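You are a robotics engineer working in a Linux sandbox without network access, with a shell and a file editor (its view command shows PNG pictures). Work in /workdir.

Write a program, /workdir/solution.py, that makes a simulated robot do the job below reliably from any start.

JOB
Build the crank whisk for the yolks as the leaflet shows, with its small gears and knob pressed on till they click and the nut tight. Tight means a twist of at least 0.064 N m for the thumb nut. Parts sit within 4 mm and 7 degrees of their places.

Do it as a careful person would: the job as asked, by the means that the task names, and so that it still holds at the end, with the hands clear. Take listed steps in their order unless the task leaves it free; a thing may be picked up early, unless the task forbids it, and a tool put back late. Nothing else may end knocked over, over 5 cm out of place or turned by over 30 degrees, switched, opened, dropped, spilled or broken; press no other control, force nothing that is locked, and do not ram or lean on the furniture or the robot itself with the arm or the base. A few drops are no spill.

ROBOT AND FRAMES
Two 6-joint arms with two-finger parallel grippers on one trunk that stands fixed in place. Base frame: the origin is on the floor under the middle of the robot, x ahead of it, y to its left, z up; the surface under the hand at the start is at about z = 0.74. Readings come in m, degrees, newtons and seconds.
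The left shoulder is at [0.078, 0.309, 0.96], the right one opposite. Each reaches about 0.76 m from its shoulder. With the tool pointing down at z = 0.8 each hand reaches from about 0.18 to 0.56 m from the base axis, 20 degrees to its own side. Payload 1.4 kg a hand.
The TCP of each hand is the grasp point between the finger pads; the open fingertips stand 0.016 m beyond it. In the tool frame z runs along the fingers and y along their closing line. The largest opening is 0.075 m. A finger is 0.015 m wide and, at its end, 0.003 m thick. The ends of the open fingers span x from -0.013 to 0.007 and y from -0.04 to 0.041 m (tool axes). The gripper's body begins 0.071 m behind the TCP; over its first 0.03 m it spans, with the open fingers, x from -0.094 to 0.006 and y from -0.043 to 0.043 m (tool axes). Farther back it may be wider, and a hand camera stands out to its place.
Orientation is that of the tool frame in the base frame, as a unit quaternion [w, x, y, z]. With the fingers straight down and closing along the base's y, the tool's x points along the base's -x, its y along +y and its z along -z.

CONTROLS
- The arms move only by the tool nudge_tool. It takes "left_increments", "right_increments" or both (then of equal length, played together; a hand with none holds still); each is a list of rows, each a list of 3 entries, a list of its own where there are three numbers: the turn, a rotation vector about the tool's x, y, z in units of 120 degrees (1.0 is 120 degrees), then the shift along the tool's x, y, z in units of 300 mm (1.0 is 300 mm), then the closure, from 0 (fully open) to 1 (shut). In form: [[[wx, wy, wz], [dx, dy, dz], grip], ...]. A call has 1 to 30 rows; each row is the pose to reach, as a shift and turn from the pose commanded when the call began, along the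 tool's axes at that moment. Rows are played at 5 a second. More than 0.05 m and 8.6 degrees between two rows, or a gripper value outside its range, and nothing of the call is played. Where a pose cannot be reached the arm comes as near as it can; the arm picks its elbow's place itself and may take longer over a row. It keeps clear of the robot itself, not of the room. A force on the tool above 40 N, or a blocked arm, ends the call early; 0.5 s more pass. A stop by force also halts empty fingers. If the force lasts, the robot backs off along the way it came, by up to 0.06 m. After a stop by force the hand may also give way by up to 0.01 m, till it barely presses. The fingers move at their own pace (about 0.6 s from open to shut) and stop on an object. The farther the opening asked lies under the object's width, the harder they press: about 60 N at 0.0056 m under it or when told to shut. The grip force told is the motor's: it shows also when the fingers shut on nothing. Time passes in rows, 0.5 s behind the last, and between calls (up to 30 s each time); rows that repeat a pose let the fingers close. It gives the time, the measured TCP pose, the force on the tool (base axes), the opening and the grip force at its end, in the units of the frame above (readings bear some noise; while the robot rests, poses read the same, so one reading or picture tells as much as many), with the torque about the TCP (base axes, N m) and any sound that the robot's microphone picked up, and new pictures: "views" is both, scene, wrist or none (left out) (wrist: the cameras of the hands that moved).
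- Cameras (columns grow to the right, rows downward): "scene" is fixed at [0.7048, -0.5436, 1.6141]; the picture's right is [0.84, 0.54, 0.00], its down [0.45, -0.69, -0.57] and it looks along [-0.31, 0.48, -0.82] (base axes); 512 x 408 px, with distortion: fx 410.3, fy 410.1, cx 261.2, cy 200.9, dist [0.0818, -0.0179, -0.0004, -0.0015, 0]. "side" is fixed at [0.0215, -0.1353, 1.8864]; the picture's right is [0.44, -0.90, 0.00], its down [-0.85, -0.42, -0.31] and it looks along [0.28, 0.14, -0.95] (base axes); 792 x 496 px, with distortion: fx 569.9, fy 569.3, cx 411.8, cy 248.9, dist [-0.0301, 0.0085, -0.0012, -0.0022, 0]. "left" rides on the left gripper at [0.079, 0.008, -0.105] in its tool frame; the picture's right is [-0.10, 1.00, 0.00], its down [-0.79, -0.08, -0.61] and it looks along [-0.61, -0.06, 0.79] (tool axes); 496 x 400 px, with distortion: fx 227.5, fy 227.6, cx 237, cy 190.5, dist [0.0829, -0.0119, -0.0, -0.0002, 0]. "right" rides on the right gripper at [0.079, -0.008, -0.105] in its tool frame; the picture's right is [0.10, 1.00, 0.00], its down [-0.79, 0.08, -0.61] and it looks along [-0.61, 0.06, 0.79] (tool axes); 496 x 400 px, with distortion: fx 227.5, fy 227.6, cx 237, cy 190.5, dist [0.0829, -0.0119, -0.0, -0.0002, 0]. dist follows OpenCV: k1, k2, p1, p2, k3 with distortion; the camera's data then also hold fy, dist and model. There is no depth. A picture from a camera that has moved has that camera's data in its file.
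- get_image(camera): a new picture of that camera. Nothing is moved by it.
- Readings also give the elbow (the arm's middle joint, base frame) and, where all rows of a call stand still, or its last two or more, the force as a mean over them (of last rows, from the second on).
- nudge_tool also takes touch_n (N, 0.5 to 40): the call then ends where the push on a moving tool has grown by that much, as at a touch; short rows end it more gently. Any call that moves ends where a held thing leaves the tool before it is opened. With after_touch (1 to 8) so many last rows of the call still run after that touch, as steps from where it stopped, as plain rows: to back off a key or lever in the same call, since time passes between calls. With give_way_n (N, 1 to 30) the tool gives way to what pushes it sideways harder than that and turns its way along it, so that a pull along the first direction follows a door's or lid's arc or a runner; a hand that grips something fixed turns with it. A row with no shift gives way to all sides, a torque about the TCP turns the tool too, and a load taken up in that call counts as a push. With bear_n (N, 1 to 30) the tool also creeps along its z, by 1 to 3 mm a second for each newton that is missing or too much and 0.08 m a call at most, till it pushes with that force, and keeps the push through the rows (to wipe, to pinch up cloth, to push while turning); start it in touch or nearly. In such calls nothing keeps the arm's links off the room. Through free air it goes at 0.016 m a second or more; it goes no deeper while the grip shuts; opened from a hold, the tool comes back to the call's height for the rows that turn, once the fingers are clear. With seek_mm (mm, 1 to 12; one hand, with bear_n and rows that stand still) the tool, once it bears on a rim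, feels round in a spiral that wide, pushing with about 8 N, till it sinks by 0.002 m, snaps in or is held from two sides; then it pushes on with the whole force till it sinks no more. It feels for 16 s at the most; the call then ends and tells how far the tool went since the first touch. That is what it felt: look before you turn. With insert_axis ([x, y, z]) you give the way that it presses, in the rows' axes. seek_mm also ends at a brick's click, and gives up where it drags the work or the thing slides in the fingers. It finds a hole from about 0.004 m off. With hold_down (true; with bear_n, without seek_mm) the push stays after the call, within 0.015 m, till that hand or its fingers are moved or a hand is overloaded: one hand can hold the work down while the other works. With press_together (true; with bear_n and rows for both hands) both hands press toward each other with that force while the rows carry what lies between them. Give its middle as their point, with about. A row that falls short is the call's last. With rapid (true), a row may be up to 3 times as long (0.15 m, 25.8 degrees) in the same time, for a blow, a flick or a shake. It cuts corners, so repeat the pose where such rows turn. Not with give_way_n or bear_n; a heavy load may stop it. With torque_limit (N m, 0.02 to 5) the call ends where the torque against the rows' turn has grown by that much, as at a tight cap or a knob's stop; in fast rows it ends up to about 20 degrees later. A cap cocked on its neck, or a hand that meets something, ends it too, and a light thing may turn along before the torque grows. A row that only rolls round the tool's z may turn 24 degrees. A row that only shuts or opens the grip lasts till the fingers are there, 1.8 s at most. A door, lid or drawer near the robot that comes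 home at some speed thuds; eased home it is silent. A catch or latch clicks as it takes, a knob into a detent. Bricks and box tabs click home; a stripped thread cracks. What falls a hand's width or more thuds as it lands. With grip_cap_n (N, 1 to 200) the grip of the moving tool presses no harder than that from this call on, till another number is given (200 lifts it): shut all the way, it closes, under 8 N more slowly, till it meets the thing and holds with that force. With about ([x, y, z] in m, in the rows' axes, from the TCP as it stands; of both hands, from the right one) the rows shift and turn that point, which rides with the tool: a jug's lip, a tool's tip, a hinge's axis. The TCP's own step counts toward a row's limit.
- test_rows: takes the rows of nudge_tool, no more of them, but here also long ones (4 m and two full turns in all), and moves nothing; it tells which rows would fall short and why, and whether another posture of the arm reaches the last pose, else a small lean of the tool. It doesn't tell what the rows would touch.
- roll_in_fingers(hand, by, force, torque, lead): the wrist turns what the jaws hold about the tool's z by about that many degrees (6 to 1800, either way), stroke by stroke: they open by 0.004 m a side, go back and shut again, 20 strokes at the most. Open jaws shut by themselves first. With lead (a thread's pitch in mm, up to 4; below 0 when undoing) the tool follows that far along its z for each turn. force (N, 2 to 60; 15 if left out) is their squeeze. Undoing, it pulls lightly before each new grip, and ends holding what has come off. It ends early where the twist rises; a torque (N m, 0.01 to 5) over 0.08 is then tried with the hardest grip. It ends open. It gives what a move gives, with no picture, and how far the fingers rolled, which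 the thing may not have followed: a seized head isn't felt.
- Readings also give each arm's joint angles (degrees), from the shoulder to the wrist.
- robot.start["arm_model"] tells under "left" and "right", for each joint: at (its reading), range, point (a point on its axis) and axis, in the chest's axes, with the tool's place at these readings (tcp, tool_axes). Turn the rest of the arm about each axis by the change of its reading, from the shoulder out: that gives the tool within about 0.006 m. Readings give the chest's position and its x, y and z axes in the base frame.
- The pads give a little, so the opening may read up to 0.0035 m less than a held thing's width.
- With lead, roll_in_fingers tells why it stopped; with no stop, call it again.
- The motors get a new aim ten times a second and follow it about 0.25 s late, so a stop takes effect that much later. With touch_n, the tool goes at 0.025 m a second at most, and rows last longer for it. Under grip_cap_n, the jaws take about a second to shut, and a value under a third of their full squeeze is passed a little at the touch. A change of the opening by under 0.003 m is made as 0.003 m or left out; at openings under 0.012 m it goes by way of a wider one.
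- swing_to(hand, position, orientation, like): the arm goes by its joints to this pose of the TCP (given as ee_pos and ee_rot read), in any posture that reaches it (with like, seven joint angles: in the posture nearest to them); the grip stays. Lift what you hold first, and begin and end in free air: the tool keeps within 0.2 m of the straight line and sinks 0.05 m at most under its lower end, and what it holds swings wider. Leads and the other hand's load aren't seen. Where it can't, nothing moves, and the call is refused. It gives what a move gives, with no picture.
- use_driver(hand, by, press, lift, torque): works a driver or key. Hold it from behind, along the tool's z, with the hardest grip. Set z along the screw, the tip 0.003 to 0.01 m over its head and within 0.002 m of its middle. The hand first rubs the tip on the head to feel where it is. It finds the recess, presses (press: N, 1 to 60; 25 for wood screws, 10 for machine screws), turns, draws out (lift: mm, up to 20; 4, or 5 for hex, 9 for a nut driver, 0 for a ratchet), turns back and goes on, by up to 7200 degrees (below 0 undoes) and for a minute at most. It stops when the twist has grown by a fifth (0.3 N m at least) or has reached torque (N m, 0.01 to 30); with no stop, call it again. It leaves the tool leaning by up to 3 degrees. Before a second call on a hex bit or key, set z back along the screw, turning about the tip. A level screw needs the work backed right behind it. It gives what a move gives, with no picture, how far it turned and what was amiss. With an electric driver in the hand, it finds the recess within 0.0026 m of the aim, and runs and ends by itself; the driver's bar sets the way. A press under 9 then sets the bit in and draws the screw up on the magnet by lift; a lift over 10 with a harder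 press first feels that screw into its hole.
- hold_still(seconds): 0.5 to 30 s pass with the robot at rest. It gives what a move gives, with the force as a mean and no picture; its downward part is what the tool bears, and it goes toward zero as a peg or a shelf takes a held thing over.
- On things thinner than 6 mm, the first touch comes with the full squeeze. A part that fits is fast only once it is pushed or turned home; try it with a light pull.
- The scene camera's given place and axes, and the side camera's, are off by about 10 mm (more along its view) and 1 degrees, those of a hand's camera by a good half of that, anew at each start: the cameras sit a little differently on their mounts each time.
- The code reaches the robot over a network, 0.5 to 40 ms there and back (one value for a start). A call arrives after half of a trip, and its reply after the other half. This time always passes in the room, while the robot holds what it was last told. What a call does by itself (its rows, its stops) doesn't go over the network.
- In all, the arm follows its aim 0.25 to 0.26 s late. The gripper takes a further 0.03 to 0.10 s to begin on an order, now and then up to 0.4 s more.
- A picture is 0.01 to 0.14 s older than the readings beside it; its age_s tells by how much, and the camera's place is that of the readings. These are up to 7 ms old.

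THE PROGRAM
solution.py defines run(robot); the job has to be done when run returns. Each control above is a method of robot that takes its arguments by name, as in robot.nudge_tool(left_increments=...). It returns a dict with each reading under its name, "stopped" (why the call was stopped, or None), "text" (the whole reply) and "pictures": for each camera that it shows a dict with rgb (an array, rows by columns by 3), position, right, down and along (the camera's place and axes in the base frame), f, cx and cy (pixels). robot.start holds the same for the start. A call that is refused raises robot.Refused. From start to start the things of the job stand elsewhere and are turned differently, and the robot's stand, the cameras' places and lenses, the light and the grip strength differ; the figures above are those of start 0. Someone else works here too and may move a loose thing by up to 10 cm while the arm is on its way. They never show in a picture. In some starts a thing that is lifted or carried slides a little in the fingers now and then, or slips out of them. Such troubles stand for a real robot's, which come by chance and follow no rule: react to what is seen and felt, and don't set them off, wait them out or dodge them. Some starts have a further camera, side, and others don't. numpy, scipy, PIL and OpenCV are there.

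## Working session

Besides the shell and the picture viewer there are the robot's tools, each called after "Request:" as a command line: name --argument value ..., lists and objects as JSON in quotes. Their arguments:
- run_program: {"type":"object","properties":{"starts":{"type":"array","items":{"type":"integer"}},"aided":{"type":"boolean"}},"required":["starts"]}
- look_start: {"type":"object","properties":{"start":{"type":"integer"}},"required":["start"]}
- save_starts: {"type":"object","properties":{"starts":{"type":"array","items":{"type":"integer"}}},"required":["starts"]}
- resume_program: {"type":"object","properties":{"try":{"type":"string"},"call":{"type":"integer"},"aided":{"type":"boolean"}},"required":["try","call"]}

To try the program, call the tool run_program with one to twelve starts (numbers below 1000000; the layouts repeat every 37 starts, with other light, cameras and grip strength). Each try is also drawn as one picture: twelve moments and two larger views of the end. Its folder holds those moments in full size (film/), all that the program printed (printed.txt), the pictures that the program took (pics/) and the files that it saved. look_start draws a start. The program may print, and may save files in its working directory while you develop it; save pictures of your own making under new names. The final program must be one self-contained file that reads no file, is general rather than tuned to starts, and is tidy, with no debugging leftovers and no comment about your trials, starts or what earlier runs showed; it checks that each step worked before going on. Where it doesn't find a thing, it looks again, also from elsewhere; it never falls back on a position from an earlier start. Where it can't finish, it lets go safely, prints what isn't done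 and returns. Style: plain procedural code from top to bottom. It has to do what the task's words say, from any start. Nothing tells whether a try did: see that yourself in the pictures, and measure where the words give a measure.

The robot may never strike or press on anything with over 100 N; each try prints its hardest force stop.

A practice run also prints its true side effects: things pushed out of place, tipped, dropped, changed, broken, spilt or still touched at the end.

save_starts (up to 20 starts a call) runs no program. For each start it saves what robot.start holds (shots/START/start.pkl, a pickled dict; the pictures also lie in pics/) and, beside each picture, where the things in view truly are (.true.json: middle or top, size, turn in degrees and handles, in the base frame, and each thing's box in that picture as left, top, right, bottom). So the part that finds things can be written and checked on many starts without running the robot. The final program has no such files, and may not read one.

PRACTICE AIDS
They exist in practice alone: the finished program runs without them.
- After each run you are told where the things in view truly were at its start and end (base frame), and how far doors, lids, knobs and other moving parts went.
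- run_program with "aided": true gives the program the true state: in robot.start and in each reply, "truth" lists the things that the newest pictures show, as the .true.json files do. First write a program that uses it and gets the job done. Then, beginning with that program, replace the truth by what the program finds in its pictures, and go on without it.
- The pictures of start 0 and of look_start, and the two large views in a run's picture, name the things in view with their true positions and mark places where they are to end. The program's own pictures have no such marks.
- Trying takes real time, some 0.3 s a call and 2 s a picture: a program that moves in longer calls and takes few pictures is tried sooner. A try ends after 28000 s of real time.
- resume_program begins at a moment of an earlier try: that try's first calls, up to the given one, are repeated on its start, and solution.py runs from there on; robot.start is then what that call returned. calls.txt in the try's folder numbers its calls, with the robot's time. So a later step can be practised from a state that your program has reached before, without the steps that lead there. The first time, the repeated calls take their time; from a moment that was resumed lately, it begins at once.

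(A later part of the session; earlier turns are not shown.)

```bash
cd /workdir && mkdir -p src && cat > src/base.py <<'E'
import numpy as np, pickle, os, time, sys
import cv2
from scipy.spatial.transform import Rotation as Rot
np.set_printoptions(precision=4,suppress=True,linewidth=160)
SIDE={'left':1.0,'right':-1.0}
DOWN=np.diag([-1.,1,-1])
def qR(q): return Rot.from_quat([q[1],q[2],q[3],q[0]]).as_matrix()
def rv(v): return Rot.from_rotvec(v).as_matrix()
def ori(yaw,pitch=0,roll=0):
    return Rot.from_euler('ZYX',[yaw,-pitch,roll],degrees=True).as_matrix()@DOWN
def T(R,p):
    M=np.eye(4); M[:3,:3]=R; M[:3,3]=p; return M
AX=np.array([[0,0,1.],[0,1,0],[0,1,0],[0,1,0],[1,0,0],[0,0,1]])
PT=np.array([[.06,0,.96],[.08,0,.96],[.08,0,1.224],[.325,0,1.284],[.325,0,1.21],[.325,0,1.21]])
def jq(h,r):
    a=np.array(r[h+'_joint angles'])[[0,1,3,4,5,6]]-[0,0,90,90,90,0]; s=SIDE[h]
    return np.radians(a*[-s,1,1,1,s,s])
def fk(h,q,full=False):
    R=np.eye(3); t=np.array([0,0.3*SIDE[h],0.]); A=[];P=[];L=[]
    for i in range(6):
        A.append(R@AX[i]); P.append(R@PT[i]+t)
        Ri=rv(AX[i]*q[i]); t=t+R@(PT[i]-Ri@PT[i]); R=R@Ri; L.append(T(R,t))
    M=T(R@DOWN,R@np.array([.281,0,1.0437])+t)
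    return (M,np.array(A),np.array(P),L) if full else M
L1=.264; L2=np.hypot(.245,.06); A2=np.arctan2(.06,.245)
QLO=np.radians([-148,-88,-88,-178,-88,-118]); QHI=np.radians([148,118,85,-2,88,118])
def ik(h,M):
    R=M[:3,:3]; W=M[:3,3]-.1663*R[:,2]-.044*R[:,0]-[.06,.3*SIDE[h],.96]
    q1=np.arctan2(W[1],W[0]); Q=rv([0,0,-q1])@R@DOWN
    ph,q5,q6=Rot.from_matrix(Q).as_euler('YXZ')
    r=np.hypot(W[0],W[1])-.02+.074*np.sin(ph); z=W[2]+.074*np.cos(ph); d=np.hypot(r,z)
    if d>=L1+L2: return None
    q2=np.arctan2(r,z)-np.arccos(np.clip((L1*L1+d*d-L2*L2)/(2*L1*d),-1,1))
    q3=np.pi/2-np.arccos(np.clip((L1*L1+L2*L2-d*d)/(2*L1*L2),-1,1))+A2
    return np.array([q1,q2,q3,ph-q2-q3,q5,q6])
def margin(h,M):
    q=ik(h,M)
    if q is None: return -1
    return np.degrees(min((q-QLO).min(),(QHI-q).min(),q[2]+np.pi/2-A2))
def pose(r,h): return T(qR(r[h+'_ee_rot']),r[h+'_ee_pos'])
E
python3 - <<'E'
import sys; sys.path.insert(0,'/workdir/src')
from base import *
log=pickle.load(open('/workdir/runs/004_start0/log.pkl','rb'))
for r in log[:24:3]:
    for h in r['pictures']:
        q=jq(h,r); M=pose(r,h)
        print(h,(fk(h,q)-M)[:3,3]*1000,np.degrees(ik(h,M)-q),margin(h,M))
# reach table
for z in (0.76,0.85,0.9,0.95):
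  for pitch in (-45,-30,0,10,20,30,40):
    row=[]
    for yaw in (0,45,90,110):
        ok=[r for r in np.arange(0.1,0.8,0.005) if margin('left',T(ori(yaw,pitch),[.06+r,.3,z]))>3]
        row.append((round(min(ok),3),round(max(ok),3)) if ok else None)
    print(z,pitch,[None if r is None else (float(r[0]),float(r[1])) for r in row])
E
```

```text
left [ 0.0302 -0.1648 -0.1376] [ 0.0724  0.0208 -0.0567  0.0776 -0.0741 -0.0028] 38.82236319271553
left [-0.53   -0.036  -0.1706] [-0.0006  0.0785 -0.1307  0.0301  0.0524 -0.035 ] 35.46991573749644
left [-0.3782 -0.0937 -0.1809] [ 0.0182 -0.0329 -0.001  -0.073   0.0176 -0.0511] 35.273009481258924
left [0.0839 0.2011 0.1114] [-0.0625  0.057  -0.0424  0.0496  0.0468  0.0102] 35.55042726751207
left [-0.4158 -0.2379 -0.1328] [ 0.0311  0.0125 -0.0368 -0.0575 -0.0427  0.0374] 41.836835219013224
right [-0.2784  0.2111  0.0902] [-0.0184 -0.0556  0.0766 -0.1525 -0.0463  0.0189] 47.452498482481374
right [0.3957 0.0668 0.2459] [ 0.0056 -0.0374  0.127  -0.0463 -0.0718 -0.0722] 34.946277545931665
right [-0.0577  0.0362 -0.1157] [-0.0469 -0.0239  0.0078  0.0063  0.0513 -0.0715] 52.69366536990884
0.76 -45 [(0.1, 0.27), (0.1, 0.32), (0.1, 0.49), (0.1, 0.57)]
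0.76 -30 [(0.1, 0.345), (0.1, 0.39), (0.1, 0.51), (0.1, 0.57)]
0.76 0 [(0.1, 0.49), (0.1, 0.5), (0.105, 0.53), (0.12, 0.545)]
0.76 10 [(0.11, 0.53), (0.11, 0.53), (0.11, 0.53), (0.11, 0.53)]
0.76 20 [(0.155, 0.575), (0.14, 0.56), (0.105, 0.53), (0.225, 0.515)]
0.76 30 [(0.2, 0.615), (0.16, 0.59), (0.115, 0.525), None]
0.76 40 [(0.24, 0.655), (0.18, 0.62), (0.205, 0.52), None]
0.85 -45 [(0.1, 0.215), (0.1, 0.265), (0.1, 0.475), (0.1, 0.57)]
0.85 -30 [(0.1, 0.3), (0.1, 0.35), (0.1, 0.495), (0.1, 0.56)]
0.85 0 [(0.1, 0.47), (0.1, 0.48), (0.1, 0.51), (0.1, 0.53)]
0.85 10 [(0.1, 0.515), (0.1, 0.515), (0.1, 0.515), (0.1, 0.51)]
0.85 20 [(0.1, 0.56), (0.1, 0.545), (0.1, 0.51), (0.225, 0.485)]
0.85 30 [(0.1, 0.6), (0.1, 0.575), (0.115, 0.505), None]
0.85 40 [(0.12, 0.645), (0.1, 0.605), (0.205, 0.495), None]
0.9 -45 [(0.1, 0.155), (0.1, 0.205), (0.1, 0.45), (0.1, 0.56)]
0.9 -30 [(0.1, 0.245), (0.1, 0.3), (0.1, 0.47), (0.1, 0.55)]
0.9 0 [(0.1, 0.445), (0.1, 0.455), (0.1, 0.485), (0.1, 0.505)]
0.9 10 [(0.1, 0.5), (0.1, 0.495), (0.1, 0.485), (0.1, 0.48)]
0.9 20 [(0.1, 0.54), (0.1, 0.53), (0.1, 0.485), (0.225, 0.445)]
0.9 30 [(0.1, 0.585), (0.1, 0.56), (0.115, 0.475), None]
0.9 40 [(0.1, 0.63), (0.1, 0.59), (0.205, 0.46), None]
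0.95 -45 [None, None, (0.1, 0.395), (0.1, 0.55)]
0.95 -30 [None, (0.1, 0.185), (0.1, 0.43), (0.1, 0.525)]
0.95 0 [(0.1, 0.405), (0.1, 0.415), (0.1, 0.445), (0.1, 0.46)]
0.95 10 [(0.1, 0.47), (0.1, 0.465), (0.1, 0.445), (0.11, 0.43)]
0.95 20 [(0.1, 0.52), (0.1, 0.505), (0.11, 0.44), (0.225, 0.385)]
0.95 30 [(0.1, 0.565), (0.1, 0.54), (0.135, 0.425), None]
0.95 40 [(0.1, 0.615), (0.11, 0.57), (0.205, 0.4), None]
```

```bash
cd /workdir && cat > src/exp_move.py <<'E'
LOG=[]
def go(robot,h,M,g=0,views=None,step=0.035,hold=1,**kw):
    M0=pose(LOG[-1],h); D=np.linalg.inv(M0)@M; d=D[:3,3]; w=Rot.from_matrix(D[:3,:3]).as_rotvec(degrees=True)
    n=int(max(1,np.ceil(np.linalg.norm(d)/step),np.ceil(np.linalg.norm(w)/8)))
    if n>28:
        go(robot,h,M0@T(rv(np.radians(w)/2),d/2),g); return go(robot,h,M,g,views,step,hold,**kw)
    rows=[[list(w*k/n/120),list(d*k/n/0.3),g] for k in range(1,n+1)]
    rows+=[rows[-1]]*hold
    if views: kw['views']=views
    r=robot.nudge_tool(**{h+'_increments':rows},**kw); r['hand']=h; r['goal']=M
    LOG.append(r)
    if r['stopped'] or 'out of reach' in r['text']: print(len(LOG)-1,h,r['stopped'],[l for l in r['text'].split('\n') if 'reach' in l])
    return r
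E
cat > src/exp_cal.py <<'E'
def run(robot):
    LOG.append(robot.start)
    rng=np.random.default_rng(1)
    tr={t['name']:t for t in robot.start['truth']}
    bx=tr['beating bowl']['centre'][0]
    for h in ('left','right'):
        s=SIDE[h]; o='left' if h=='right' else 'right'
        go(robot,o,T(ori(-s*40,0),[.25,-s*.48,1.0]))
        n=0; prev=pose(LOG[-1],h)
        while n<60:
            az=rng.uniform(-60,25)*s; rad=rng.uniform(.24,.55); z=rng.uniform(.87,1.0)
            p=np.array([.06+rad*np.cos(np.radians(az)),.3*s+rad*np.sin(np.radians(az)),z])
            R=ori(az,rng.uniform(-25,25),rng.uniform(-20,20))@rv([0,0,np.radians(rng.uniform(-100,100))])
            M=T(R,p); cam=p+R@[.079,0,-.105]; look=R@[-.5,0,.86]
            hit=cam+look*(0.74-cam[2])/look[2]
            if p[0]>bx+.17 or hit[0]>bx+.25 or hit[0]<bx-.08 or hit[1]>.6 or hit[1]<-.5 or look[2]>-.65: continue
            D=np.linalg.inv(prev)@M; w=Rot.from_matrix(D[:3,:3]).as_rotvec()
            if min(margin(h,prev@T(rv(w*k),D[:3,3]*k)) for k in np.linspace(0.1,1,10))<5: continue
            go(robot,h,M,views='wrist',hold=2); prev=M; n+=1
        go(robot,h,T(ori(0,0),[.35,s*.2,.92]))
        for ax in range(3):
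            for st in (0.3,0.3,0.3,0.3,1,1,-0.3,-0.3,-0.3,-1,-1,-1,2,-2,4,-4):
                M=pose(LOG[-1],h); M[ax,3]+=st/1000; p0=np.array(LOG[-1][h+'_ee_pos'])
                r=go(robot,h,M,hold=1); print(h,ax,st,np.round((np.array(r[h+'_ee_pos'])-p0)*1000,1),r[h+'_force'])
        if h=='left':
            for y in (0.15,0.02):
              for z,pt in ((0.93,50),(1.02,50)):
                go(robot,h,T(ori(-5,pt),[bx+.14,y,z]),views='wrist')
            go(robot,h,T(ori(0,0),[.35,s*.2,.98]))
    pickle.dump(LOG,open('log.pkl','wb'))
E
cat src/base.py src/exp_move.py src/exp_cal.py > solution.py
```

```text
(no output)
```

Request:
run_program --starts '[0,11,23]' --aided true

```text
start 0: the program ran to its end; ended at 458 s after 225 calls; force stops 0; side effects: none; picture: runs/005_start0/film.png
truly, at the start (base frame, m): beating bowl middle [0.359, 0.053, 0.784], turned -85.0 degrees; wire beater middle [0.257, 0.521, 0.755], turned -172.0 degrees; wire beater middle [0.485, 0.121, 0.755], turned 7.0 degrees; gear lid middle [0.435, 0.416, 0.789], turned -136.0 degrees; drive gear middle [0.558, -0.351, 0.771], turned 93.0 degrees; gear cover middle [0.332, -0.27, 0.767], turned 175.0 degrees; crank arm middle [0.227, -0.049, 0.75], turned 41.0 degrees; small gear middle [0.444, -0.137, 0.758], turned -70.0 degrees; small gear middle [0.322, -0.158, 0.758], turned 130.0 degrees; thumb nut middle [0.356, -0.38, 0.754], turned 8.0 degrees; crank knob middle [0.384, -0.028, 0.752], turned -107.0 degrees; beater board middle [0.348, 0.352, 0.753], turned -94.0 degrees; gear board middle [0.384, -0.239, 0.745], turned -94.0 degrees
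truly, at the end (base frame, m): beating bowl middle [0.359, 0.053, 0.784], turned -85.0 degrees; wire beater middle [0.257, 0.521, 0.755], turned -172.0 degrees; wire beater middle [0.485, 0.121, 0.755], turned 7.0 degrees; gear lid middle [0.435, 0.416, 0.789], turned -136.0 degrees; drive gear middle [0.558, -0.351, 0.771], turned 93.0 degrees; gear cover middle [0.332, -0.27, 0.767], turned 175.0 degrees; crank arm middle [0.227, -0.049, 0.75], turned 41.0 degrees; small gear middle [0.444, -0.137, 0.758], turned -70.0 degrees; small gear middle [0.322, -0.158, 0.758], turned 130.0 degrees; thumb nut middle [0.356, -0.38, 0.754], turned 8.0 degrees; crank knob middle [0.384, -0.028, 0.752], turned -107.0 degrees; gear board middle [0.384, -0.239, 0.745], turned -94.0 degrees; beater board middle [0.348, 0.352, 0.753], turned -94.0 degrees
 [ 0.  -0.1  0. ] [-0.1, 0.0, 0.1]
left 2 -0.3 [ 0.1 -0.2  0. ] [0.3, 0.2, 0.8]
left 2 -1 [0. 0. 0.] [0.5, 0.2, 0.1]
left 2 -1 [ 0.2 -0.2 -0.1] [1.2, 0.7, 0.7]
left 2 -1 [ 0.5 -0.1 -0.4] [0.7, 0.2, 0.1]
left 2 2 [-0.2  0.3  0.2] [0.3, -0.7, -0.3]
left 2 -2 [-0.1  0.  -0.7] [0.6, 0.5, -0.4]
left 2 4 [-1.3  0.4  0.4] [-0.3, -0.1, -0.6]
left 2 -4 [ 1.6 -0.6 -0.4] [-0.7, 0.2, 0.3]
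right 0 0.3 [ 0.1 -0.8  0.1] [-1.1, -0.1, 0.0]
right 0 0.3 [1.1 0.3 0.1] [-0.6, -0.3, -0.2]
right 0 0.3 [0.1 0.  0. ] [-1.0, 0.0, -0.4]
right 0 0.3 [ 0.1  0.  -0.1] [-0.8, 0.1, -0.3]
right 0 1 [ 0.9 -0.1 -0.5] [-0.3, -0.4, 0.1]
right 0 1 [ 1.2 -0.3  0.4] [-1.3, -1.0, 0.6]
right 0 -0.3 [0. 0. 0.] [-1.1, -0.8, -0.8]
right 0 -0.3 [0. 0. 0.] [-1.7, -0.3, 0.1]
right 0 -0.3 [0.1 0.  0. ] [-1.8, -0.2, -0.4]
right 0 -1 [-0.1  0.3  0. ] [0.2, -0.2, 0.4]
right 0 -1 [-1.4 -0.5 -1. ] [0.4, -0.3, 0.7]
right 0 -1 [-0.4  0.2  0.1] [0.9, -0.4, -0.7]
right 0 2 [ 0.3 -0.4  0. ] [-0.7, 0.3, -0.1]
right 0 -2 [-0.6  0.7  0. ] [0.2, 0.1, -0.8]
right 0 4 [ 1.8 -0.4  0.7] [-2.3, 0.4, -0.3]
right 0 -4 [-2.  -0.2 -1.7] [0.7, 0.0, 0.0]
right 1 0.3 [0. 0. 0.] [1.3, 0.9, -0.3]
right 1 0.3 [-0.2  0.5 -0.1] [0.7, 0.4, 0.1]
right 1 0.3 [0. 0. 0.] [0.3, -0.1, -0.1]
right 1 0.3 [0. 0. 0.] [1.2, -0.8, 0.2]
right 1 1 [-0.1  0.5  0.1] [0.8, 0.2, 0.2]
right 1 1 [-0.6  1.   0.1] [0.0, 0.4, -0.3]
right 1 -0.3 [ 0.  -0.2  0. ] [-0.2, 0.1, -0.5]
right 1 -0.3 [0. 0. 0.] [1.6, -0.4, 1.0]
right 1 -0.3 [0. 0. 0.] [0.9, 0.8, 0.3]
right 1 -1 [ 0.3 -0.8 -0.1] [-0.2, 0.3, 0.5]
right 1 -1 [ 0.1 -0.5  0.1] [0.1, 0.6, 0.1]
right 1 -1 [0.  0.  0.2] [1.0, 0.3, 0.3]
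right 1 2 [-0.5  1.1 -0.1] [1.2, -0.5, -0.1]
right 1 -2 [ 0.5 -1.5  0. ] [1.0, 1.8, 0.0]
right 1 4 [-0.4  2.1  0.1] [-0.2, -0.1, -0.8]
right 1 -4 [ 0.6 -2.1 -0.2] [-0.2, 0.1, 0.5]
right 2 0.3 [ 0.  -0.1  0. ] [1.0, 0.8, -0.5]
right 2 0.3 [-0.1  0.   0.4] [1.3, -0.1, -0.2]
right 2 0.3 [0.  0.  0.1] [0.9, -0.2, -1.1]
right 2 0.3 [0. 0. 0.] [1.0, 1.1, -0.8]
right 2 1 [-0.2 -0.1  0. ] [0.3, 0.8, 0.0]
right 2 1 [-0.9 -0.1  1. ] [0.2, -0.3, 0.1]
right 2 -0.3 [0.1 0.  0. ] [-0.6, -0.3, -1.2]
right 2 -0.3 [0. 0. 0.] [0.2, 0.4, -0.7]
right 2 -0.3 [0.1 0.  0. ] [0.0, -0.6, 0.7]
right 2 -1 [0.1 0.1 0. ] [-0.5, -0.3, 0.6]
right 2 -1 [ 0.4  0.2 -0.1] [1.0, 0.8, 0.2]
right 2 -1 [ 0.5  0.1 -0.4] [0.3, 0.2, 0.7]
right 2 2 [-0.1 -0.1  0.1] [0.2, -0.1, 0.4]
right 2 -2 [-0.1 -0.1 -0.9] [-0.3, 1.5, -0.1]
right 2 4 [-1.9 -0.6  1.2] [-1.2, -0.7, -1.4]
right 2 -4 [ 1.9  0.2 -1.1] [-1.3, -0.5, -0.5]

start 11: the program ran to its end; ended at 468 s after 225 calls; force stops 0; side effects: none; picture: runs/005_start11/film.png
truly, at the start (base frame, m): beating bowl middle [0.445, 0.106, 0.784], turned -88.0 degrees; wire beater middle [0.342, 0.281, 0.756], turned 109.0 degrees; wire beater middle [0.409, 0.508, 0.756], turned 26.0 degrees; gear lid middle [0.583, 0.463, 0.789], turned 157.0 degrees; drive gear middle [0.569, -0.284, 0.776], turned -157.0 degrees; gear cover middle [0.59, -0.127, 0.767], turned 90.0 degrees; crank arm middle [0.286, 0.157, 0.75], turned -149.0 degrees; small gear middle [0.301, 0.078, 0.748], turned 119.0 degrees; small gear middle [0.384, -0.224, 0.758], turned -35.0 degrees; thumb nut middle [0.309, -0.179, 0.747], turned 35.0 degrees; crank knob middle [0.446, -0.105, 0.762], turned -175.0 degrees; beater board middle [0.503, 0.377, 0.753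], turned -84.0 degrees; gear board middle [0.487, -0.149, 0.745], turned -101.0 degrees
truly, at the end (base frame, m): beating bowl middle [0.445, 0.106, 0.784], turned -88.0 degrees; wire beater middle [0.342, 0.281, 0.756], turned 109.0 degrees; wire beater middle [0.409, 0.508, 0.756], turned 26.0 degrees; gear lid middle [0.583, 0.463, 0.789], turned 157.0 degrees; drive gear middle [0.569, -0.284, 0.776], turned -157.0 degrees; gear cover middle [0.59, -0.127, 0.767], turned 90.0 degrees; crank arm middle [0.286, 0.157, 0.75], turned -149.0 degrees; small gear middle [0.301, 0.078, 0.748], turned 119.0 degrees; small gear middle [0.384, -0.224, 0.758], turned -35.0 degrees; thumb nut middle [0.309, -0.179, 0.747], turned 35.0 degrees; crank knob middle [0.446, -0.105, 0.762], turned -175.0 degrees; gear board middle [0.487, -0.149, 0.745], turned -101.0 degrees; beater board middle [0.503, 0.377, 0.753], turned -84.0 degrees
-0.1, -0.7]
left 2 -0.3 [0. 0. 0.] [0.7, -0.1, -0.6]
left 2 -1 [ 0.4 -0.2 -0.1] [0.9, -0.4, 0.1]
left 2 -1 [0. 0. 0.] [0.2, 0.5, -0.3]
left 2 -1 [ 0.3 -0.4 -0.6] [0.6, -0.7, -0.2]
left 2 2 [-0.4  0.   0.2] [-1.7, 1.2, -1.4]
left 2 -2 [ 0.6  0.  -0.2] [-0.9, -0.1, 0.9]
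left 2 4 [-1.4  0.5  0.4] [-0.9, 0.7, -0.2]
left 2 -4 [ 1.7 -0.4 -0.5] [1.2, 0.4, 0.7]
right 0 0.3 [ 1.4 -0.2  0.4] [-0.7, -0.5, -0.3]
right 0 0.3 [0.  0.1 0. ] [-2.0, -0.7, -0.8]
right 0 0.3 [0. 0. 0.] [-0.8, 0.4, -0.5]
right 0 0.3 [ 0.1 -0.3 -0.5] [-1.1, -0.3, -0.3]
right 0 1 [1.2 0.3 0.1] [-1.3, -0.7, -1.0]
right 0 1 [1.3 0.5 0. ] [-0.4, -0.5, 0.0]
right 0 -0.3 [0.1 0.  0. ] [-1.4, 0.1, -0.2]
right 0 -0.3 [-0.2 -1.  -0.4] [-0.6, -0.4, 0.2]
right 0 -0.3 [-0.1  0.1  0.1] [0.2, -0.5, -0.3]
right 0 -1 [0.  0.  0.1] [2.1, 1.7, 0.9]
right 0 -1 [-0.9  0.9 -0.3] [0.5, -0.1, 0.2]
right 0 -1 [-1.6 -0.5 -1. ] [1.3, -1.2, -0.2]
right 0 2 [ 0.4 -0.1  0.2] [0.2, 0.6, -0.1]
right 0 -2 [-0.2  0.3  0. ] [0.1, -0.3, -0.5]
right 0 4 [3.  0.7 1.2] [-0.9, -0.1, -0.8]
right 0 -4 [-2.2 -0.5 -1. ] [1.9, 0.1, 0.1]
right 1 0.3 [0. 0. 0.] [1.4, -0.3, -0.4]
right 1 0.3 [-0.1  0.   0. ] [1.0, 0.1, -0.8]
right 1 0.3 [ 0.   0.  -0.1] [1.2, 0.5, 1.0]
right 1 0.3 [-0.8  0.2  0.1] [1.3, 0.1, 0.1]
right 1 1 [-0.6  1.2  0.2] [0.7, 0.3, 0.6]
right 1 1 [-0.2  1.3 -0.1] [0.9, 0.4, -0.3]
right 1 -0.3 [ 0.2 -0.1 -0.1] [1.0, -0.3, 0.1]
right 1 -0.3 [ 0.  -0.2  0. ] [0.1, 0.6, -0.5]
right 1 -0.3 [0. 0. 0.] [0.1, 0.7, 0.3]
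right 1 -1 [ 0.2 -0.9  0.2] [0.8, 0.3, -0.7]
right 1 -1 [-0.2 -0.7 -0.5] [0.9, 0.6, 0.6]
right 1 -1 [ 0.4 -1.  -0.1] [0.4, 0.2, -0.5]
right 1 2 [-0.4  1.   0.2] [-1.8, 0.1, -1.0]
right 1 -2 [ 0.2 -1.1  0. ] [0.4, 0.1, 0.0]
right 1 4 [-0.5  2.2 -0.3] [-0.5, 0.2, -1.1]
right 1 -4 [ 0.4 -1.6 -0.5] [0.0, 1.3, -0.3]
right 2 0.3 [ 0.  -0.1  0.2] [0.6, -0.7, 0.4]
right 2 0.3 [-0.3 -0.1  0.3] [0.8, 0.1, 0.1]
right 2 0.3 [ 0.  -0.1  0. ] [0.8, -0.7, 0.1]
right 2 0.3 [-0.1  0.1  0. ] [-0.2, 0.9, -0.4]
right 2 1 [-1.  -0.2  0.5] [-0.5, -0.9, -0.6]
right 2 1 [-0.3 -0.6  1. ] [-0.5, 0.2, -1.7]
right 2 -0.3 [0.  0.  0.1] [-0.7, 1.0, -0.3]
right 2 -0.3 [0.1 0.  0. ] [-1.5, -0.1, 0.2]
right 2 -0.3 [0. 0. 0.] [0.6, -0.4, 0.2]
right 2 -1 [ 0.3  0.  -0.1] [1.1, 0.4, -0.5]
right 2 -1 [0.9 0.  0.1] [-0.1, 0.0, 0.3]
right 2 -1 [ 0.3  0.1 -0.8] [0.6, 0.0, 0.5]
right 2 2 [-0.3  0.3  0.1] [-0.2, -0.6, -1.0]
right 2 -2 [ 0.2 -0.1 -0.1] [1.1, 0.6, 0.4]
right 2 4 [-1.4 -0.6  0.9] [0.1, -0.3, -1.0]
right 2 -4 [ 1.8  0.7 -0.7] [0.5, 0.0, 0.9]

start 23: the program ran to its end; ended at 461 s after 225 calls; force stops 0; side effects: none; picture: runs/005_start23/film.png
truly, at the start (base frame, m): beating bowl middle [0.392, 0.131, 0.784], turned -77.0 degrees; wire beater middle [0.332, 0.245, 0.755], turned 80.0 degrees; wire beater middle [0.607, 0.186, 0.755], turned -119.0 degrees; gear lid middle [0.46, 0.497, 0.789], turned -175.0 degrees; drive gear middle [0.553, -0.239, 0.776], turned -58.0 degrees; gear cover middle [0.539, -0.075, 0.767], turned 167.0 degrees; crank arm middle [0.253, -0.128, 0.757], turned 0.0 degrees; small gear middle [0.271, -0.062, 0.758], turned -79.0 degrees; small gear middle [0.364, -0.063, 0.758], turned 48.0 degrees; thumb nut middle [0.249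, 0.022, 0.747], turned -176.0 degrees; crank knob middle [0.4, -0.386, 0.752], turned 64.0 degrees; beater board middle [0.39, 0.434, 0.753], turned -85.0 degrees; gear board middle [0.43, -0.176, 0.745], turned -85.0 degrees
truly, at the end (base frame, m): beating bowl middle [0.392, 0.131, 0.784], turned -77.0 degrees; wire beater middle [0.332, 0.245, 0.755], turned 80.0 degrees; wire beater middle [0.607, 0.186, 0.755], turned -119.0 degrees; gear lid middle [0.46, 0.497, 0.789], turned -175.0 degrees; drive gear middle [0.553, -0.239, 0.776], turned -58.0 degrees; gear cover middle [0.539, -0.075, 0.767], turned 167.0 degrees; crank arm middle [0.253, -0.128, 0.757], turned 0.0 degrees; small gear middle [0.271, -0.062, 0.758], turned -79.0 degrees; small gear middle [0.364, -0.063, 0.758], turned 48.0 degrees; thumb nut middle [0.249, 0.022, 0.747], turned -176.0 degrees; crank knob middle [0.4, -0.386, 0.752], turned 64.0 degrees; gear board middle [0.43, -0.176, 0.745], turned -85.0 degrees; beater board middle [0.39, 0.434, 0.753], turned -85.0 degrees
 0.3, -1.0]
left 2 -0.3 [0.1 0.  0. ] [0.3, 0.6, -0.6]
left 2 -0.3 [0. 0. 0.] [0.5, 0.0, -0.2]
left 2 -1 [0.1 0.  0. ] [0.1, -0.3, -0.3]
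left 2 -1 [ 0.2 -0.1 -0.1] [0.1, 0.3, 0.4]
left 2 -1 [ 0.5 -0.2 -0.2] [-0.1, 0.3, -0.2]
left 2 2 [-0.4  0.   0.1] [-0.6, 0.5, -0.6]
left 2 -2 [ 0.4 -0.2 -0.1] [0.0, -0.2, 0.1]
left 2 4 [0.1 0.2 1. ] [-1.0, 0.4, -1.1]
left 2 -4 [ 0.7 -0.6 -0.3] [-0.2, -0.9, 0.2]
right 0 0.3 [-0.4 -0.7 -1.2] [0.8, 0.6, -0.7]
right 0 0.3 [ 0.  -0.1  0. ] [0.8, -0.4, 0.2]
right 0 0.3 [0.3 0.  0.1] [-0.4, 0.3, -0.6]
right 0 0.3 [0. 0. 0.] [-0.9, -0.9, -1.3]
right 0 1 [0.6 0.  0.2] [-0.4, 1.3, 0.1]
right 0 1 [ 1.9 -0.5  1.2] [-1.0, 0.3, 0.5]
right 0 -0.3 [0. 0. 0.] [-1.1, -0.2, -0.2]
right 0 -0.3 [0.  0.3 0.1] [-0.4, 0.4, 0.1]
right 0 -0.3 [0. 0. 0.] [-0.2, 0.7, 0.6]
right 0 -1 [-0.3  0.   0.2] [0.1, 0.2, 0.0]
right 0 -1 [-1.5 -0.4 -0.9] [1.5, 0.1, 0.0]
right 0 -1 [-0.1  0.   1.1] [0.8, 0.5, 0.2]
right 0 2 [ 0.2 -0.4  0. ] [-0.4, 0.4, -0.8]
right 0 -2 [-0.4  0.1 -0.2] [1.9, 0.3, 0.3]
right 0 4 [2.2 0.2 1.3] [-1.4, 0.4, 0.2]
right 0 -4 [-2.9  0.1 -2. ] [0.9, 0.0, 0.2]
right 1 0.3 [0. 0. 0.] [1.3, -0.2, 0.8]
right 1 0.3 [ 0.   0.  -0.1] [0.6, 0.2, 0.4]
right 1 0.3 [0. 0. 0.] [1.2, 0.7, 0.8]
right 1 0.3 [-0.3  0.5  0.1] [1.9, 0.6, -0.4]
right 1 1 [ 0.   0.5 -0.2] [0.7, -0.1, 0.0]
right 1 1 [-0.3  1.  -0.1] [0.5, -0.1, 0.2]
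right 1 -0.3 [0. 0. 0.] [0.0, -0.3, -1.6]
right 1 -0.3 [0. 0. 0.] [0.5, -0.4, 0.4]
right 1 -0.3 [ 0.2 -0.3  0. ] [-0.8, 0.1, 0.4]
right 1 -1 [ 0.  -0.2  0.1] [0.6, -0.4, -0.1]
right 1 -1 [ 0.1 -1.4  0.3] [0.2, 1.0, 0.0]
right 1 -1 [ 0.3 -0.4  0. ] [0.8, 1.6, 0.3]
right 1 2 [-0.1  0.6  0. ] [0.6, 0.5, -0.1]
right 1 -2 [ 0.  -1.  -0.1] [0.1, 0.2, -1.1]
right 1 4 [-0.4  2.1  0.2] [-0.2, 0.3, -0.3]
right 1 -4 [ 0.5 -2.   0.1] [1.5, 0.1, -0.4]
right 2 0.3 [0. 0. 0.] [0.9, 0.7, 0.4]
right 2 0.3 [-0.1 -0.1  0.2] [-0.8, -0.6, 0.2]
right 2 0.3 [0.  0.  0.1] [-0.1, 0.0, -0.6]
right 2 0.3 [0. 0. 0.] [0.7, 0.6, -0.1]
right 2 1 [-0.3 -0.1  0.1] [0.4, -0.5, 0.1]
right 2 1 [-0.1  0.   0.6] [0.0, -0.1, -0.3]
right 2 -0.3 [0. 0. 0.] [-0.2, 0.0, -0.8]
right 2 -0.3 [0.1 0.1 0.3] [-0.4, -0.3, -1.1]
right 2 -0.3 [ 0.  -0.1  0.1] [1.5, 0.7, 0.5]
right 2 -1 [ 0.1  0.  -0.1] [0.4, 0.7, -0.4]
right 2 -1 [ 0.   0.  -0.5] [1.3, 0.6, 0.7]
right 2 -1 [ 0.2  0.5 -0.4] [1.9, -0.2, 1.0]
right 2 2 [-0.1  0.   0.2] [0.9, 0.5, -0.2]
right 2 -2 [ 0.2 -0.2 -0.3] [0.2, 0.5, 0.3]
right 2 4 [-1.1 -0.3  1.1] [0.1, 0.5, 0.3]
right 2 -4 [ 1.1  0.1 -1.1] [1.1, -0.1, 0.4]
```

```bash
cd /workdir && ls runs/005_start0/pics/*left.png | tail -5; python3 - <<'E'
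import pickle,cv2,numpy as np
ims=[]
for s in (0,23):
    L=pickle.load(open(f'/workdir/runs/005_start{s}/log.pkl','rb'))
    P=[r['pictures']['left']['rgb'] for r in L[1:] if 'left' in r['pictures']][-4:]
    ims.append(np.hstack([p[::-1,::-1,::-1] for p in P]))
cv2.imwrite('/workdir/tmp/a.png',np.vstack(ims))
E
```

```text
runs/005_start0/pics/084_left.png
runs/005_start0/pics/139_left.png
runs/005_start0/pics/140_left.png
runs/005_start0/pics/141_left.png
runs/005_start0/pics/142_left.png
```

View /workdir/tmp/a.png

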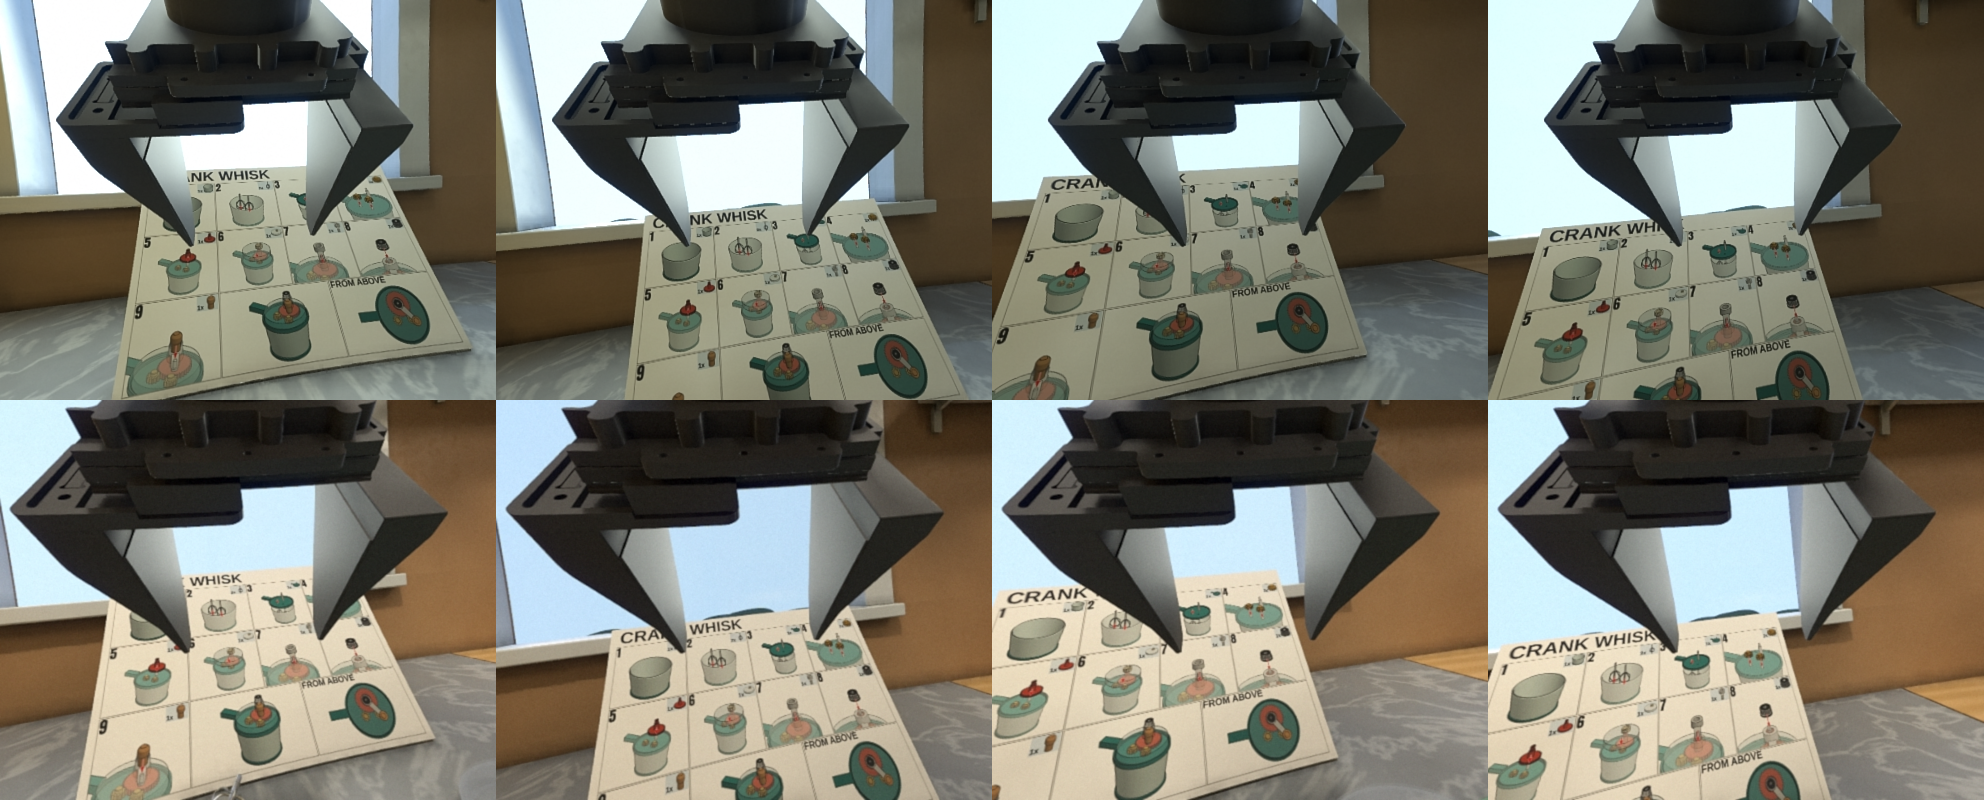

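```bash
cd /workdir && cat > ba0.py <<'E'
import sys; sys.path.insert(0,'/workdir/src')
from base import *
from scipy.optimize import least_squares
import scipy.sparse as sp
def camT(c): 
    R=np.array([c['right'],c['down'],c['along']]).T; u,_,v=np.linalg.svd(R); return T(u@v,c['position'])
def K(c): return np.array([[c['f'],0,c['cx']],[0,c['fy'],c['cy']],[0,0,1.]])
def proj(c,C,P):
    X=(P-C[:3,3])@C[:3,:3]; z=np.maximum(X[...,2],1e-3); x=X[...,0]/z; y=X[...,1]/z; r=x*x+y*y; k1,k2,p1,p2,k3=c['dist']
    r=np.minimum(r,3); s=1+k1*r+k2*r*r
    return np.stack([c['f']*(x*s+2*p1*x*y+p2*(r+2*x*x))+c['cx'],c['fy']*(y*s+p1*(r+2*y*y)+2*p2*x*y)+c['cy']],-1)
X0,Y0,RES=0.1,-0.7,0.001
GX,GY=np.meshgrid(X0+np.arange(750)*RES,Y0+np.arange(1500)*RES)
G=np.stack([GX,GY,GX*0+.74],-1)
def rect(c,C,mask):
    uv=proj(c,C,G).astype(np.float32)
    im=cv2.remap(c['rgb'],uv[...,0],uv[...,1],cv2.INTER_LINEAR)
    m=cv2.remap(mask,uv[...,0],uv[...,1],cv2.INTER_NEAREST)>0
    d=G-C[:3,3]; m&=(d@C[:3,2]>0.02)&(np.linalg.norm(d,axis=-1)<2.0*(C[2,3]-.74))
    f=im.astype(np.float32); g=np.log(f.mean(-1)+8); sat=(f.max(-1)-f.min(-1))/(f.max(-1)+1)
    med=np.median(np.log(f[m]+8)-g[m][:,None],0) 
    return im,g,m,f
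def prep(c,C,mask):
    im,g,m,f=rect(c,C,mask)
    ch=cv2.GaussianBlur(np.log(f+8)-g[...,None],(0,0),1.5)
    m&=(np.abs(ch).max(-1)<0.22)&(np.abs(ch[...,1]-(ch[...,0]+ch[...,2])/2)<0.09)&(g>np.log(45))
    m=cv2.erode(m.astype(np.uint8),np.ones((7,7)))
    w=m.astype(np.float32); hp=(g-cv2.GaussianBlur(g*w,(0,0),8)/(cv2.GaussianBlur(w,(0,0),8)+1e-4))*w
    return np.clip(128+hp*500,0,255).astype(np.uint8),m
if __name__=='__main__':
    s=sys.argv[1]
    L=pickle.load(open(f'runs/005_start{s}/log.pkl','rb'))
    V=[]
    for h in ('left','right'):
        idx=[i for i,r in enumerate(L) if i and h in r['pictures']][:60]
        st=np.stack([L[i]['pictures'][h]['rgb'].mean(-1) for i in idx]); 
        gm=np.percentile(st,70,axis=0)<75; gm[270:]=1; gm[:140]=0
        mask=1-cv2.dilate(gm.astype(np.uint8),np.ones((11,11)))
        for i in idx: V.append(dict(h=h,i=i,c=L[i]['pictures'][h],mask=mask,r=L[i],prev=L[i-1]))
    sift=cv2.SIFT_create(600,contrastThreshold=0.02)
    for v in V:
        v['C']=camT(v['c']); v['hp'],v['m']=prep(v['c'],v['C'],v['mask'])
        k,v['d']=sift.detectAndCompute(v['hp'],cv2.erode(v['m'],np.ones((7,7)))); v['k']=np.array([p.pt for p in k]).reshape(-1,2)
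    cv2.imwrite('tmp/a.png',np.hstack([v['hp'] for v in V[:120:30]]))
    bf=cv2.BFMatcher(); Ms=[]
    for a in range(len(V)):
        for b in range(a):
            A,B=V[a],V[b]
            if len(A['k'])<10 or len(B['k'])<10 or (A['m'][::8,::8]&B['m'][::8,::8]).sum()<150: continue
            m=[x for x,y in bf.knnMatch(A['d'],B['d'],k=2) if x.distance<.75*y.distance]
            pa=A['k'][[x.queryIdx for x in m]]; pb=B['k'][[x.trainIdx for x in m]]
            ok=np.linalg.norm(pa-pb,axis=1)<70; pa,pb=pa[ok],pb[ok]
            if len(pa)<12: continue
            H,inl=cv2.findHomography(pa,pb,cv2.RANSAC,1.5)
            if H is None or inl.sum()<12: continue
            inl=np.flatnonzero(inl.ravel()); inl=np.random.permutation(inl)[:20]
            def n(v,p):
                P=np.c_[X0+p[:,0]*RES,Y0+p[:,1]*RES,np.full(len(p),.74)]; X=(P-v['C'][:3,3])@v['C'][:3,:3]; return X/np.linalg.norm(X,axis=1)[:,None]
            Ms.append((a,b,n(A,pa[inl]),n(B,pb[inl])))
    print(len(Ms),sum(len(m[2]) for m in Ms))
    pickle.dump(([dict(h=v['h'],C=v['C'],q=jq(v['h'],v['r']),q0=jq(v['h'],v['prev']),M=pose(v['r'],v['h']),i=v['i']) for v in V],Ms),open(f'tmp/match{s}.pkl','wb'))
E
time python3 ba0.py 0 & python3 ba0.py 23; wait; python3 ba0.py 11
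python3 - <<'E'
import sys; sys.path.insert(0,'/workdir/src')
from base import *
for k in range(6):
    s=pickle.load(open(f'/workdir/shots/{k}/start.pkl','rb'))
    for h in ('left','right'):
        c=s['pictures'][h]; M=pose(s,h); print(k,h,M[:3,:3].T@(c['position']-M[:3,3]),M[:3,:3].T@c['along'],c['f'],c['cx'],c['cy'],c['dist'])
E
```

```text
2507 45357
3715 69308
2876 53508
0 left [ 0.0795  0.0079 -0.105 ] [-0.6083 -0.0605  0.7915] 227.5 237.0 190.5 [ 0.0829 -0.0119 -0.     -0.0002  0.    ]
0 right [ 0.079  -0.0074 -0.1047] [-0.608   0.0599  0.7917] 227.5 237.0 190.5 [ 0.0829 -0.0119 -0.     -0.0002  0.    ]
1 left [ 0.0792  0.0079 -0.1048] [-0.6083 -0.0586  0.7916] 227.5 237.0 190.5 [ 0.0829 -0.0119 -0.     -0.0002  0.    ]
1 right [ 0.0796 -0.008  -0.1046] [-0.6078  0.0616  0.7917] 227.5 237.0 190.5 [ 0.0829 -0.0119 -0.     -0.0002  0.    ]
2 left [ 0.0794  0.0077 -0.1045] [-0.6088 -0.0591  0.7912] 227.5 237.0 190.5 [ 0.0829 -0.0119 -0.     -0.0002  0.    ]
2 right [ 0.0794 -0.008  -0.1047] [-0.6088  0.0586  0.7912] 227.5 237.0 190.5 [ 0.0829 -0.0119 -0.     -0.0002  0.    ]
3 left [ 0.08    0.0077 -0.1042] [-0.6099 -0.0589  0.7902] 227.5 237.0 190.5 [ 0.0829 -0.0119 -0.     -0.0002  0.    ]
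3 right [ 0.0791 -0.0083 -0.105 ] [-0.6086  0.061   0.7912] 227.5 237.0 190.5 [ 0.0829 -0.0119 -0.     -0.0002  0.    ]
4 left [ 0.079   0.0078 -0.1048] [-0.6083 -0.059   0.7915] 227.5 237.0 190.5 [ 0.0829 -0.0119 -0.     -0.0002  0.    ]
4 right [ 0.0792 -0.0077 -0.1048] [-0.6081  0.0609  0.7916] 227.5 237.0 190.5 [ 0.0829 -0.0119 -0.     -0.0002  0.    ]
5 left [ 0.0791  0.0077 -0.1048] [-0.6085 -0.0587  0.7914] 227.5 237.0 190.5 [ 0.0829 -0.0119 -0.     -0.0002  0.    ]
5 right [ 0.079  -0.0078 -0.1051] [-0.6087  0.0598  0.7912] 227.5 237.0 190.5 [ 0.0829 -0.0119 -0.     -0.0002  0.    ]
real	1m22.801s
user	1m17.727s
sys	0m4.967s
```

```bash
cd /workdir && cat > ba1.py <<'E'
import sys; sys.path.insert(0,'/workdir/src')
from base import *
import scipy.sparse as sp
def res(Ca,Cb,da,db):
    wa=np.einsum('nij,nj->ni',Ca[:,:3,:3],da); wb=np.einsum('nij,nj->ni',Cb[:,:3,:3],db)
    ta=(.74-Ca[:,2,3])/wa[:,2]; tb=(.74-Cb[:,2,3])/wb[:,2]
    return (Ca[:,:3,3]+wa*ta[:,None]-Cb[:,:3,3]-wb*tb[:,None])[:,:2]/np.hypot(ta,tb)[:,None]*227
def pert(C,x):
    C=C.copy(); C[:,:3,:3]=rv(x[:,3:])@C[:,:3,:3]; C[:,:3,3]+=x[:,:3]; return C
def normal(C,ia,ib,da,db):
    n=len(C); r=res(C[ia],C[ib],da,db); e=np.linalg.norm(r,axis=1); w=1/np.sqrt(1+(e/0.5)**2)
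    Ja=[];Jb=[]
    for k in range(6):
        x=np.zeros((n,6)); x[:,k]=1e-6; C2=pert(C,x)
        Ja.append((res(C2[ia],C[ib],da,db)-r)/1e-6); Jb.append((res(C[ia],C2[ib],da,db)-r)/1e-6)
    J=np.concatenate([np.stack(Ja,-1),np.stack(Jb,-1)],-1)*w[:,None,None]
    cols=np.concatenate([ia[:,None]*6+np.arange(6),ib[:,None]*6+np.arange(6)],1)[:,None,:].repeat(2,1)
    rows=np.arange(2*len(r)).reshape(-1,2,1).repeat(12,2)
    J=sp.csr_matrix((J.ravel(),(rows.ravel(),cols.ravel())),shape=(2*len(r),6*n))
    return (J.T@J).toarray(),J.T@(r*w[:,None]).ravel(),e
def diff(C,C0): return np.c_[C[:,:3,3]-C0[:,:3,3],Rot.from_matrix(C[:,:3,:3]@C0[:,:3,:3].transpose(0,2,1)).as_rotvec()]
if __name__=='__main__':
  for s in sys.argv[1:]:
    V,Ms=pickle.load(open(f'tmp/match{s}.pkl','rb'))
    ia=np.concatenate([[m[0]]*len(m[2]) for m in Ms]); ib=np.concatenate([[m[1]]*len(m[2]) for m in Ms])
    da=np.concatenate([m[2] for m in Ms]); db=np.concatenate([m[3] for m in Ms])
    C0=np.array([v['C'] for v in V]); C=C0.copy(); n=len(C)
    W=np.tile([1/.02**2]*3+[1/.1**2]*3,n)
    for it in range(25):
        H,g,e=normal(C,ia,ib,da,db)
        x=-np.linalg.solve(H+np.diag(W),g+W*diff(C,C0).ravel()); C=pert(C,x.reshape(n,6))
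    print(s,'median px',np.median(e),np.mean(e<1))
    D=diff(C,C0); cnt=np.bincount(np.r_[ia,ib],minlength=n)
    for h in ('left','right'):
        k=np.array([v['h']==h for v in V])&(cnt>60); print(h,k.sum(),'mean',D[k,:3].mean(0)*1000,np.degrees(D[k,3:].mean(0)),'sd',D[k,:3].std(0)*1000,np.degrees(D[k,3:].std(0)))
    pickle.dump((V,C,H,cnt),open(f'tmp/free{s}.pkl','wb'))
E
time python3 ba1.py 0 11 23
```

```text
0 median px 0.21100197678195926 0.9939256651468806
left 60 mean [ 3.4889 -2.7067  4.6962] [ 0.7115 -0.6102  0.0978] sd [3.483  4.008  1.8161] [0.492  0.519  0.2076]
right 60 mean [-3.4889  2.7067 -0.3211] [-1.6229 -1.0647  2.2519] sd [4.1146 2.8971 3.1131] [0.6603 0.7782 0.3984]
11 median px 0.19291277707728244 0.9932346564999627
left 59 mean [ 0.6253 -2.8097  4.1579] [-1.4429 -1.0333  1.5458] sd [2.2875 4.5569 2.2312] [0.4388 0.7694 0.2602]
right 60 mean [-0.7027  2.9716 -1.3877] [-1.1285 -2.3136 -0.3898] sd [2.6731 2.0998 3.0886] [0.7096 0.3946 0.2782]
23 median px 0.21700894663872622 0.9884031130806711
left 60 mean [-3.8581  0.1629 -3.057 ] [ 0.1147 -1.6086 -2.1052] sd [3.8874 6.9303 2.0595] [0.3566 0.3861 0.1429]
right 59 mean [4.2704 0.0941 7.1915] [-1.281   6.452   0.0564] sd [5.7068 9.5365 9.0224] [2.8979 1.5814 0.169 ]
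real	0m9.716s
user	0m9.451s
sys	0m0.459s
```

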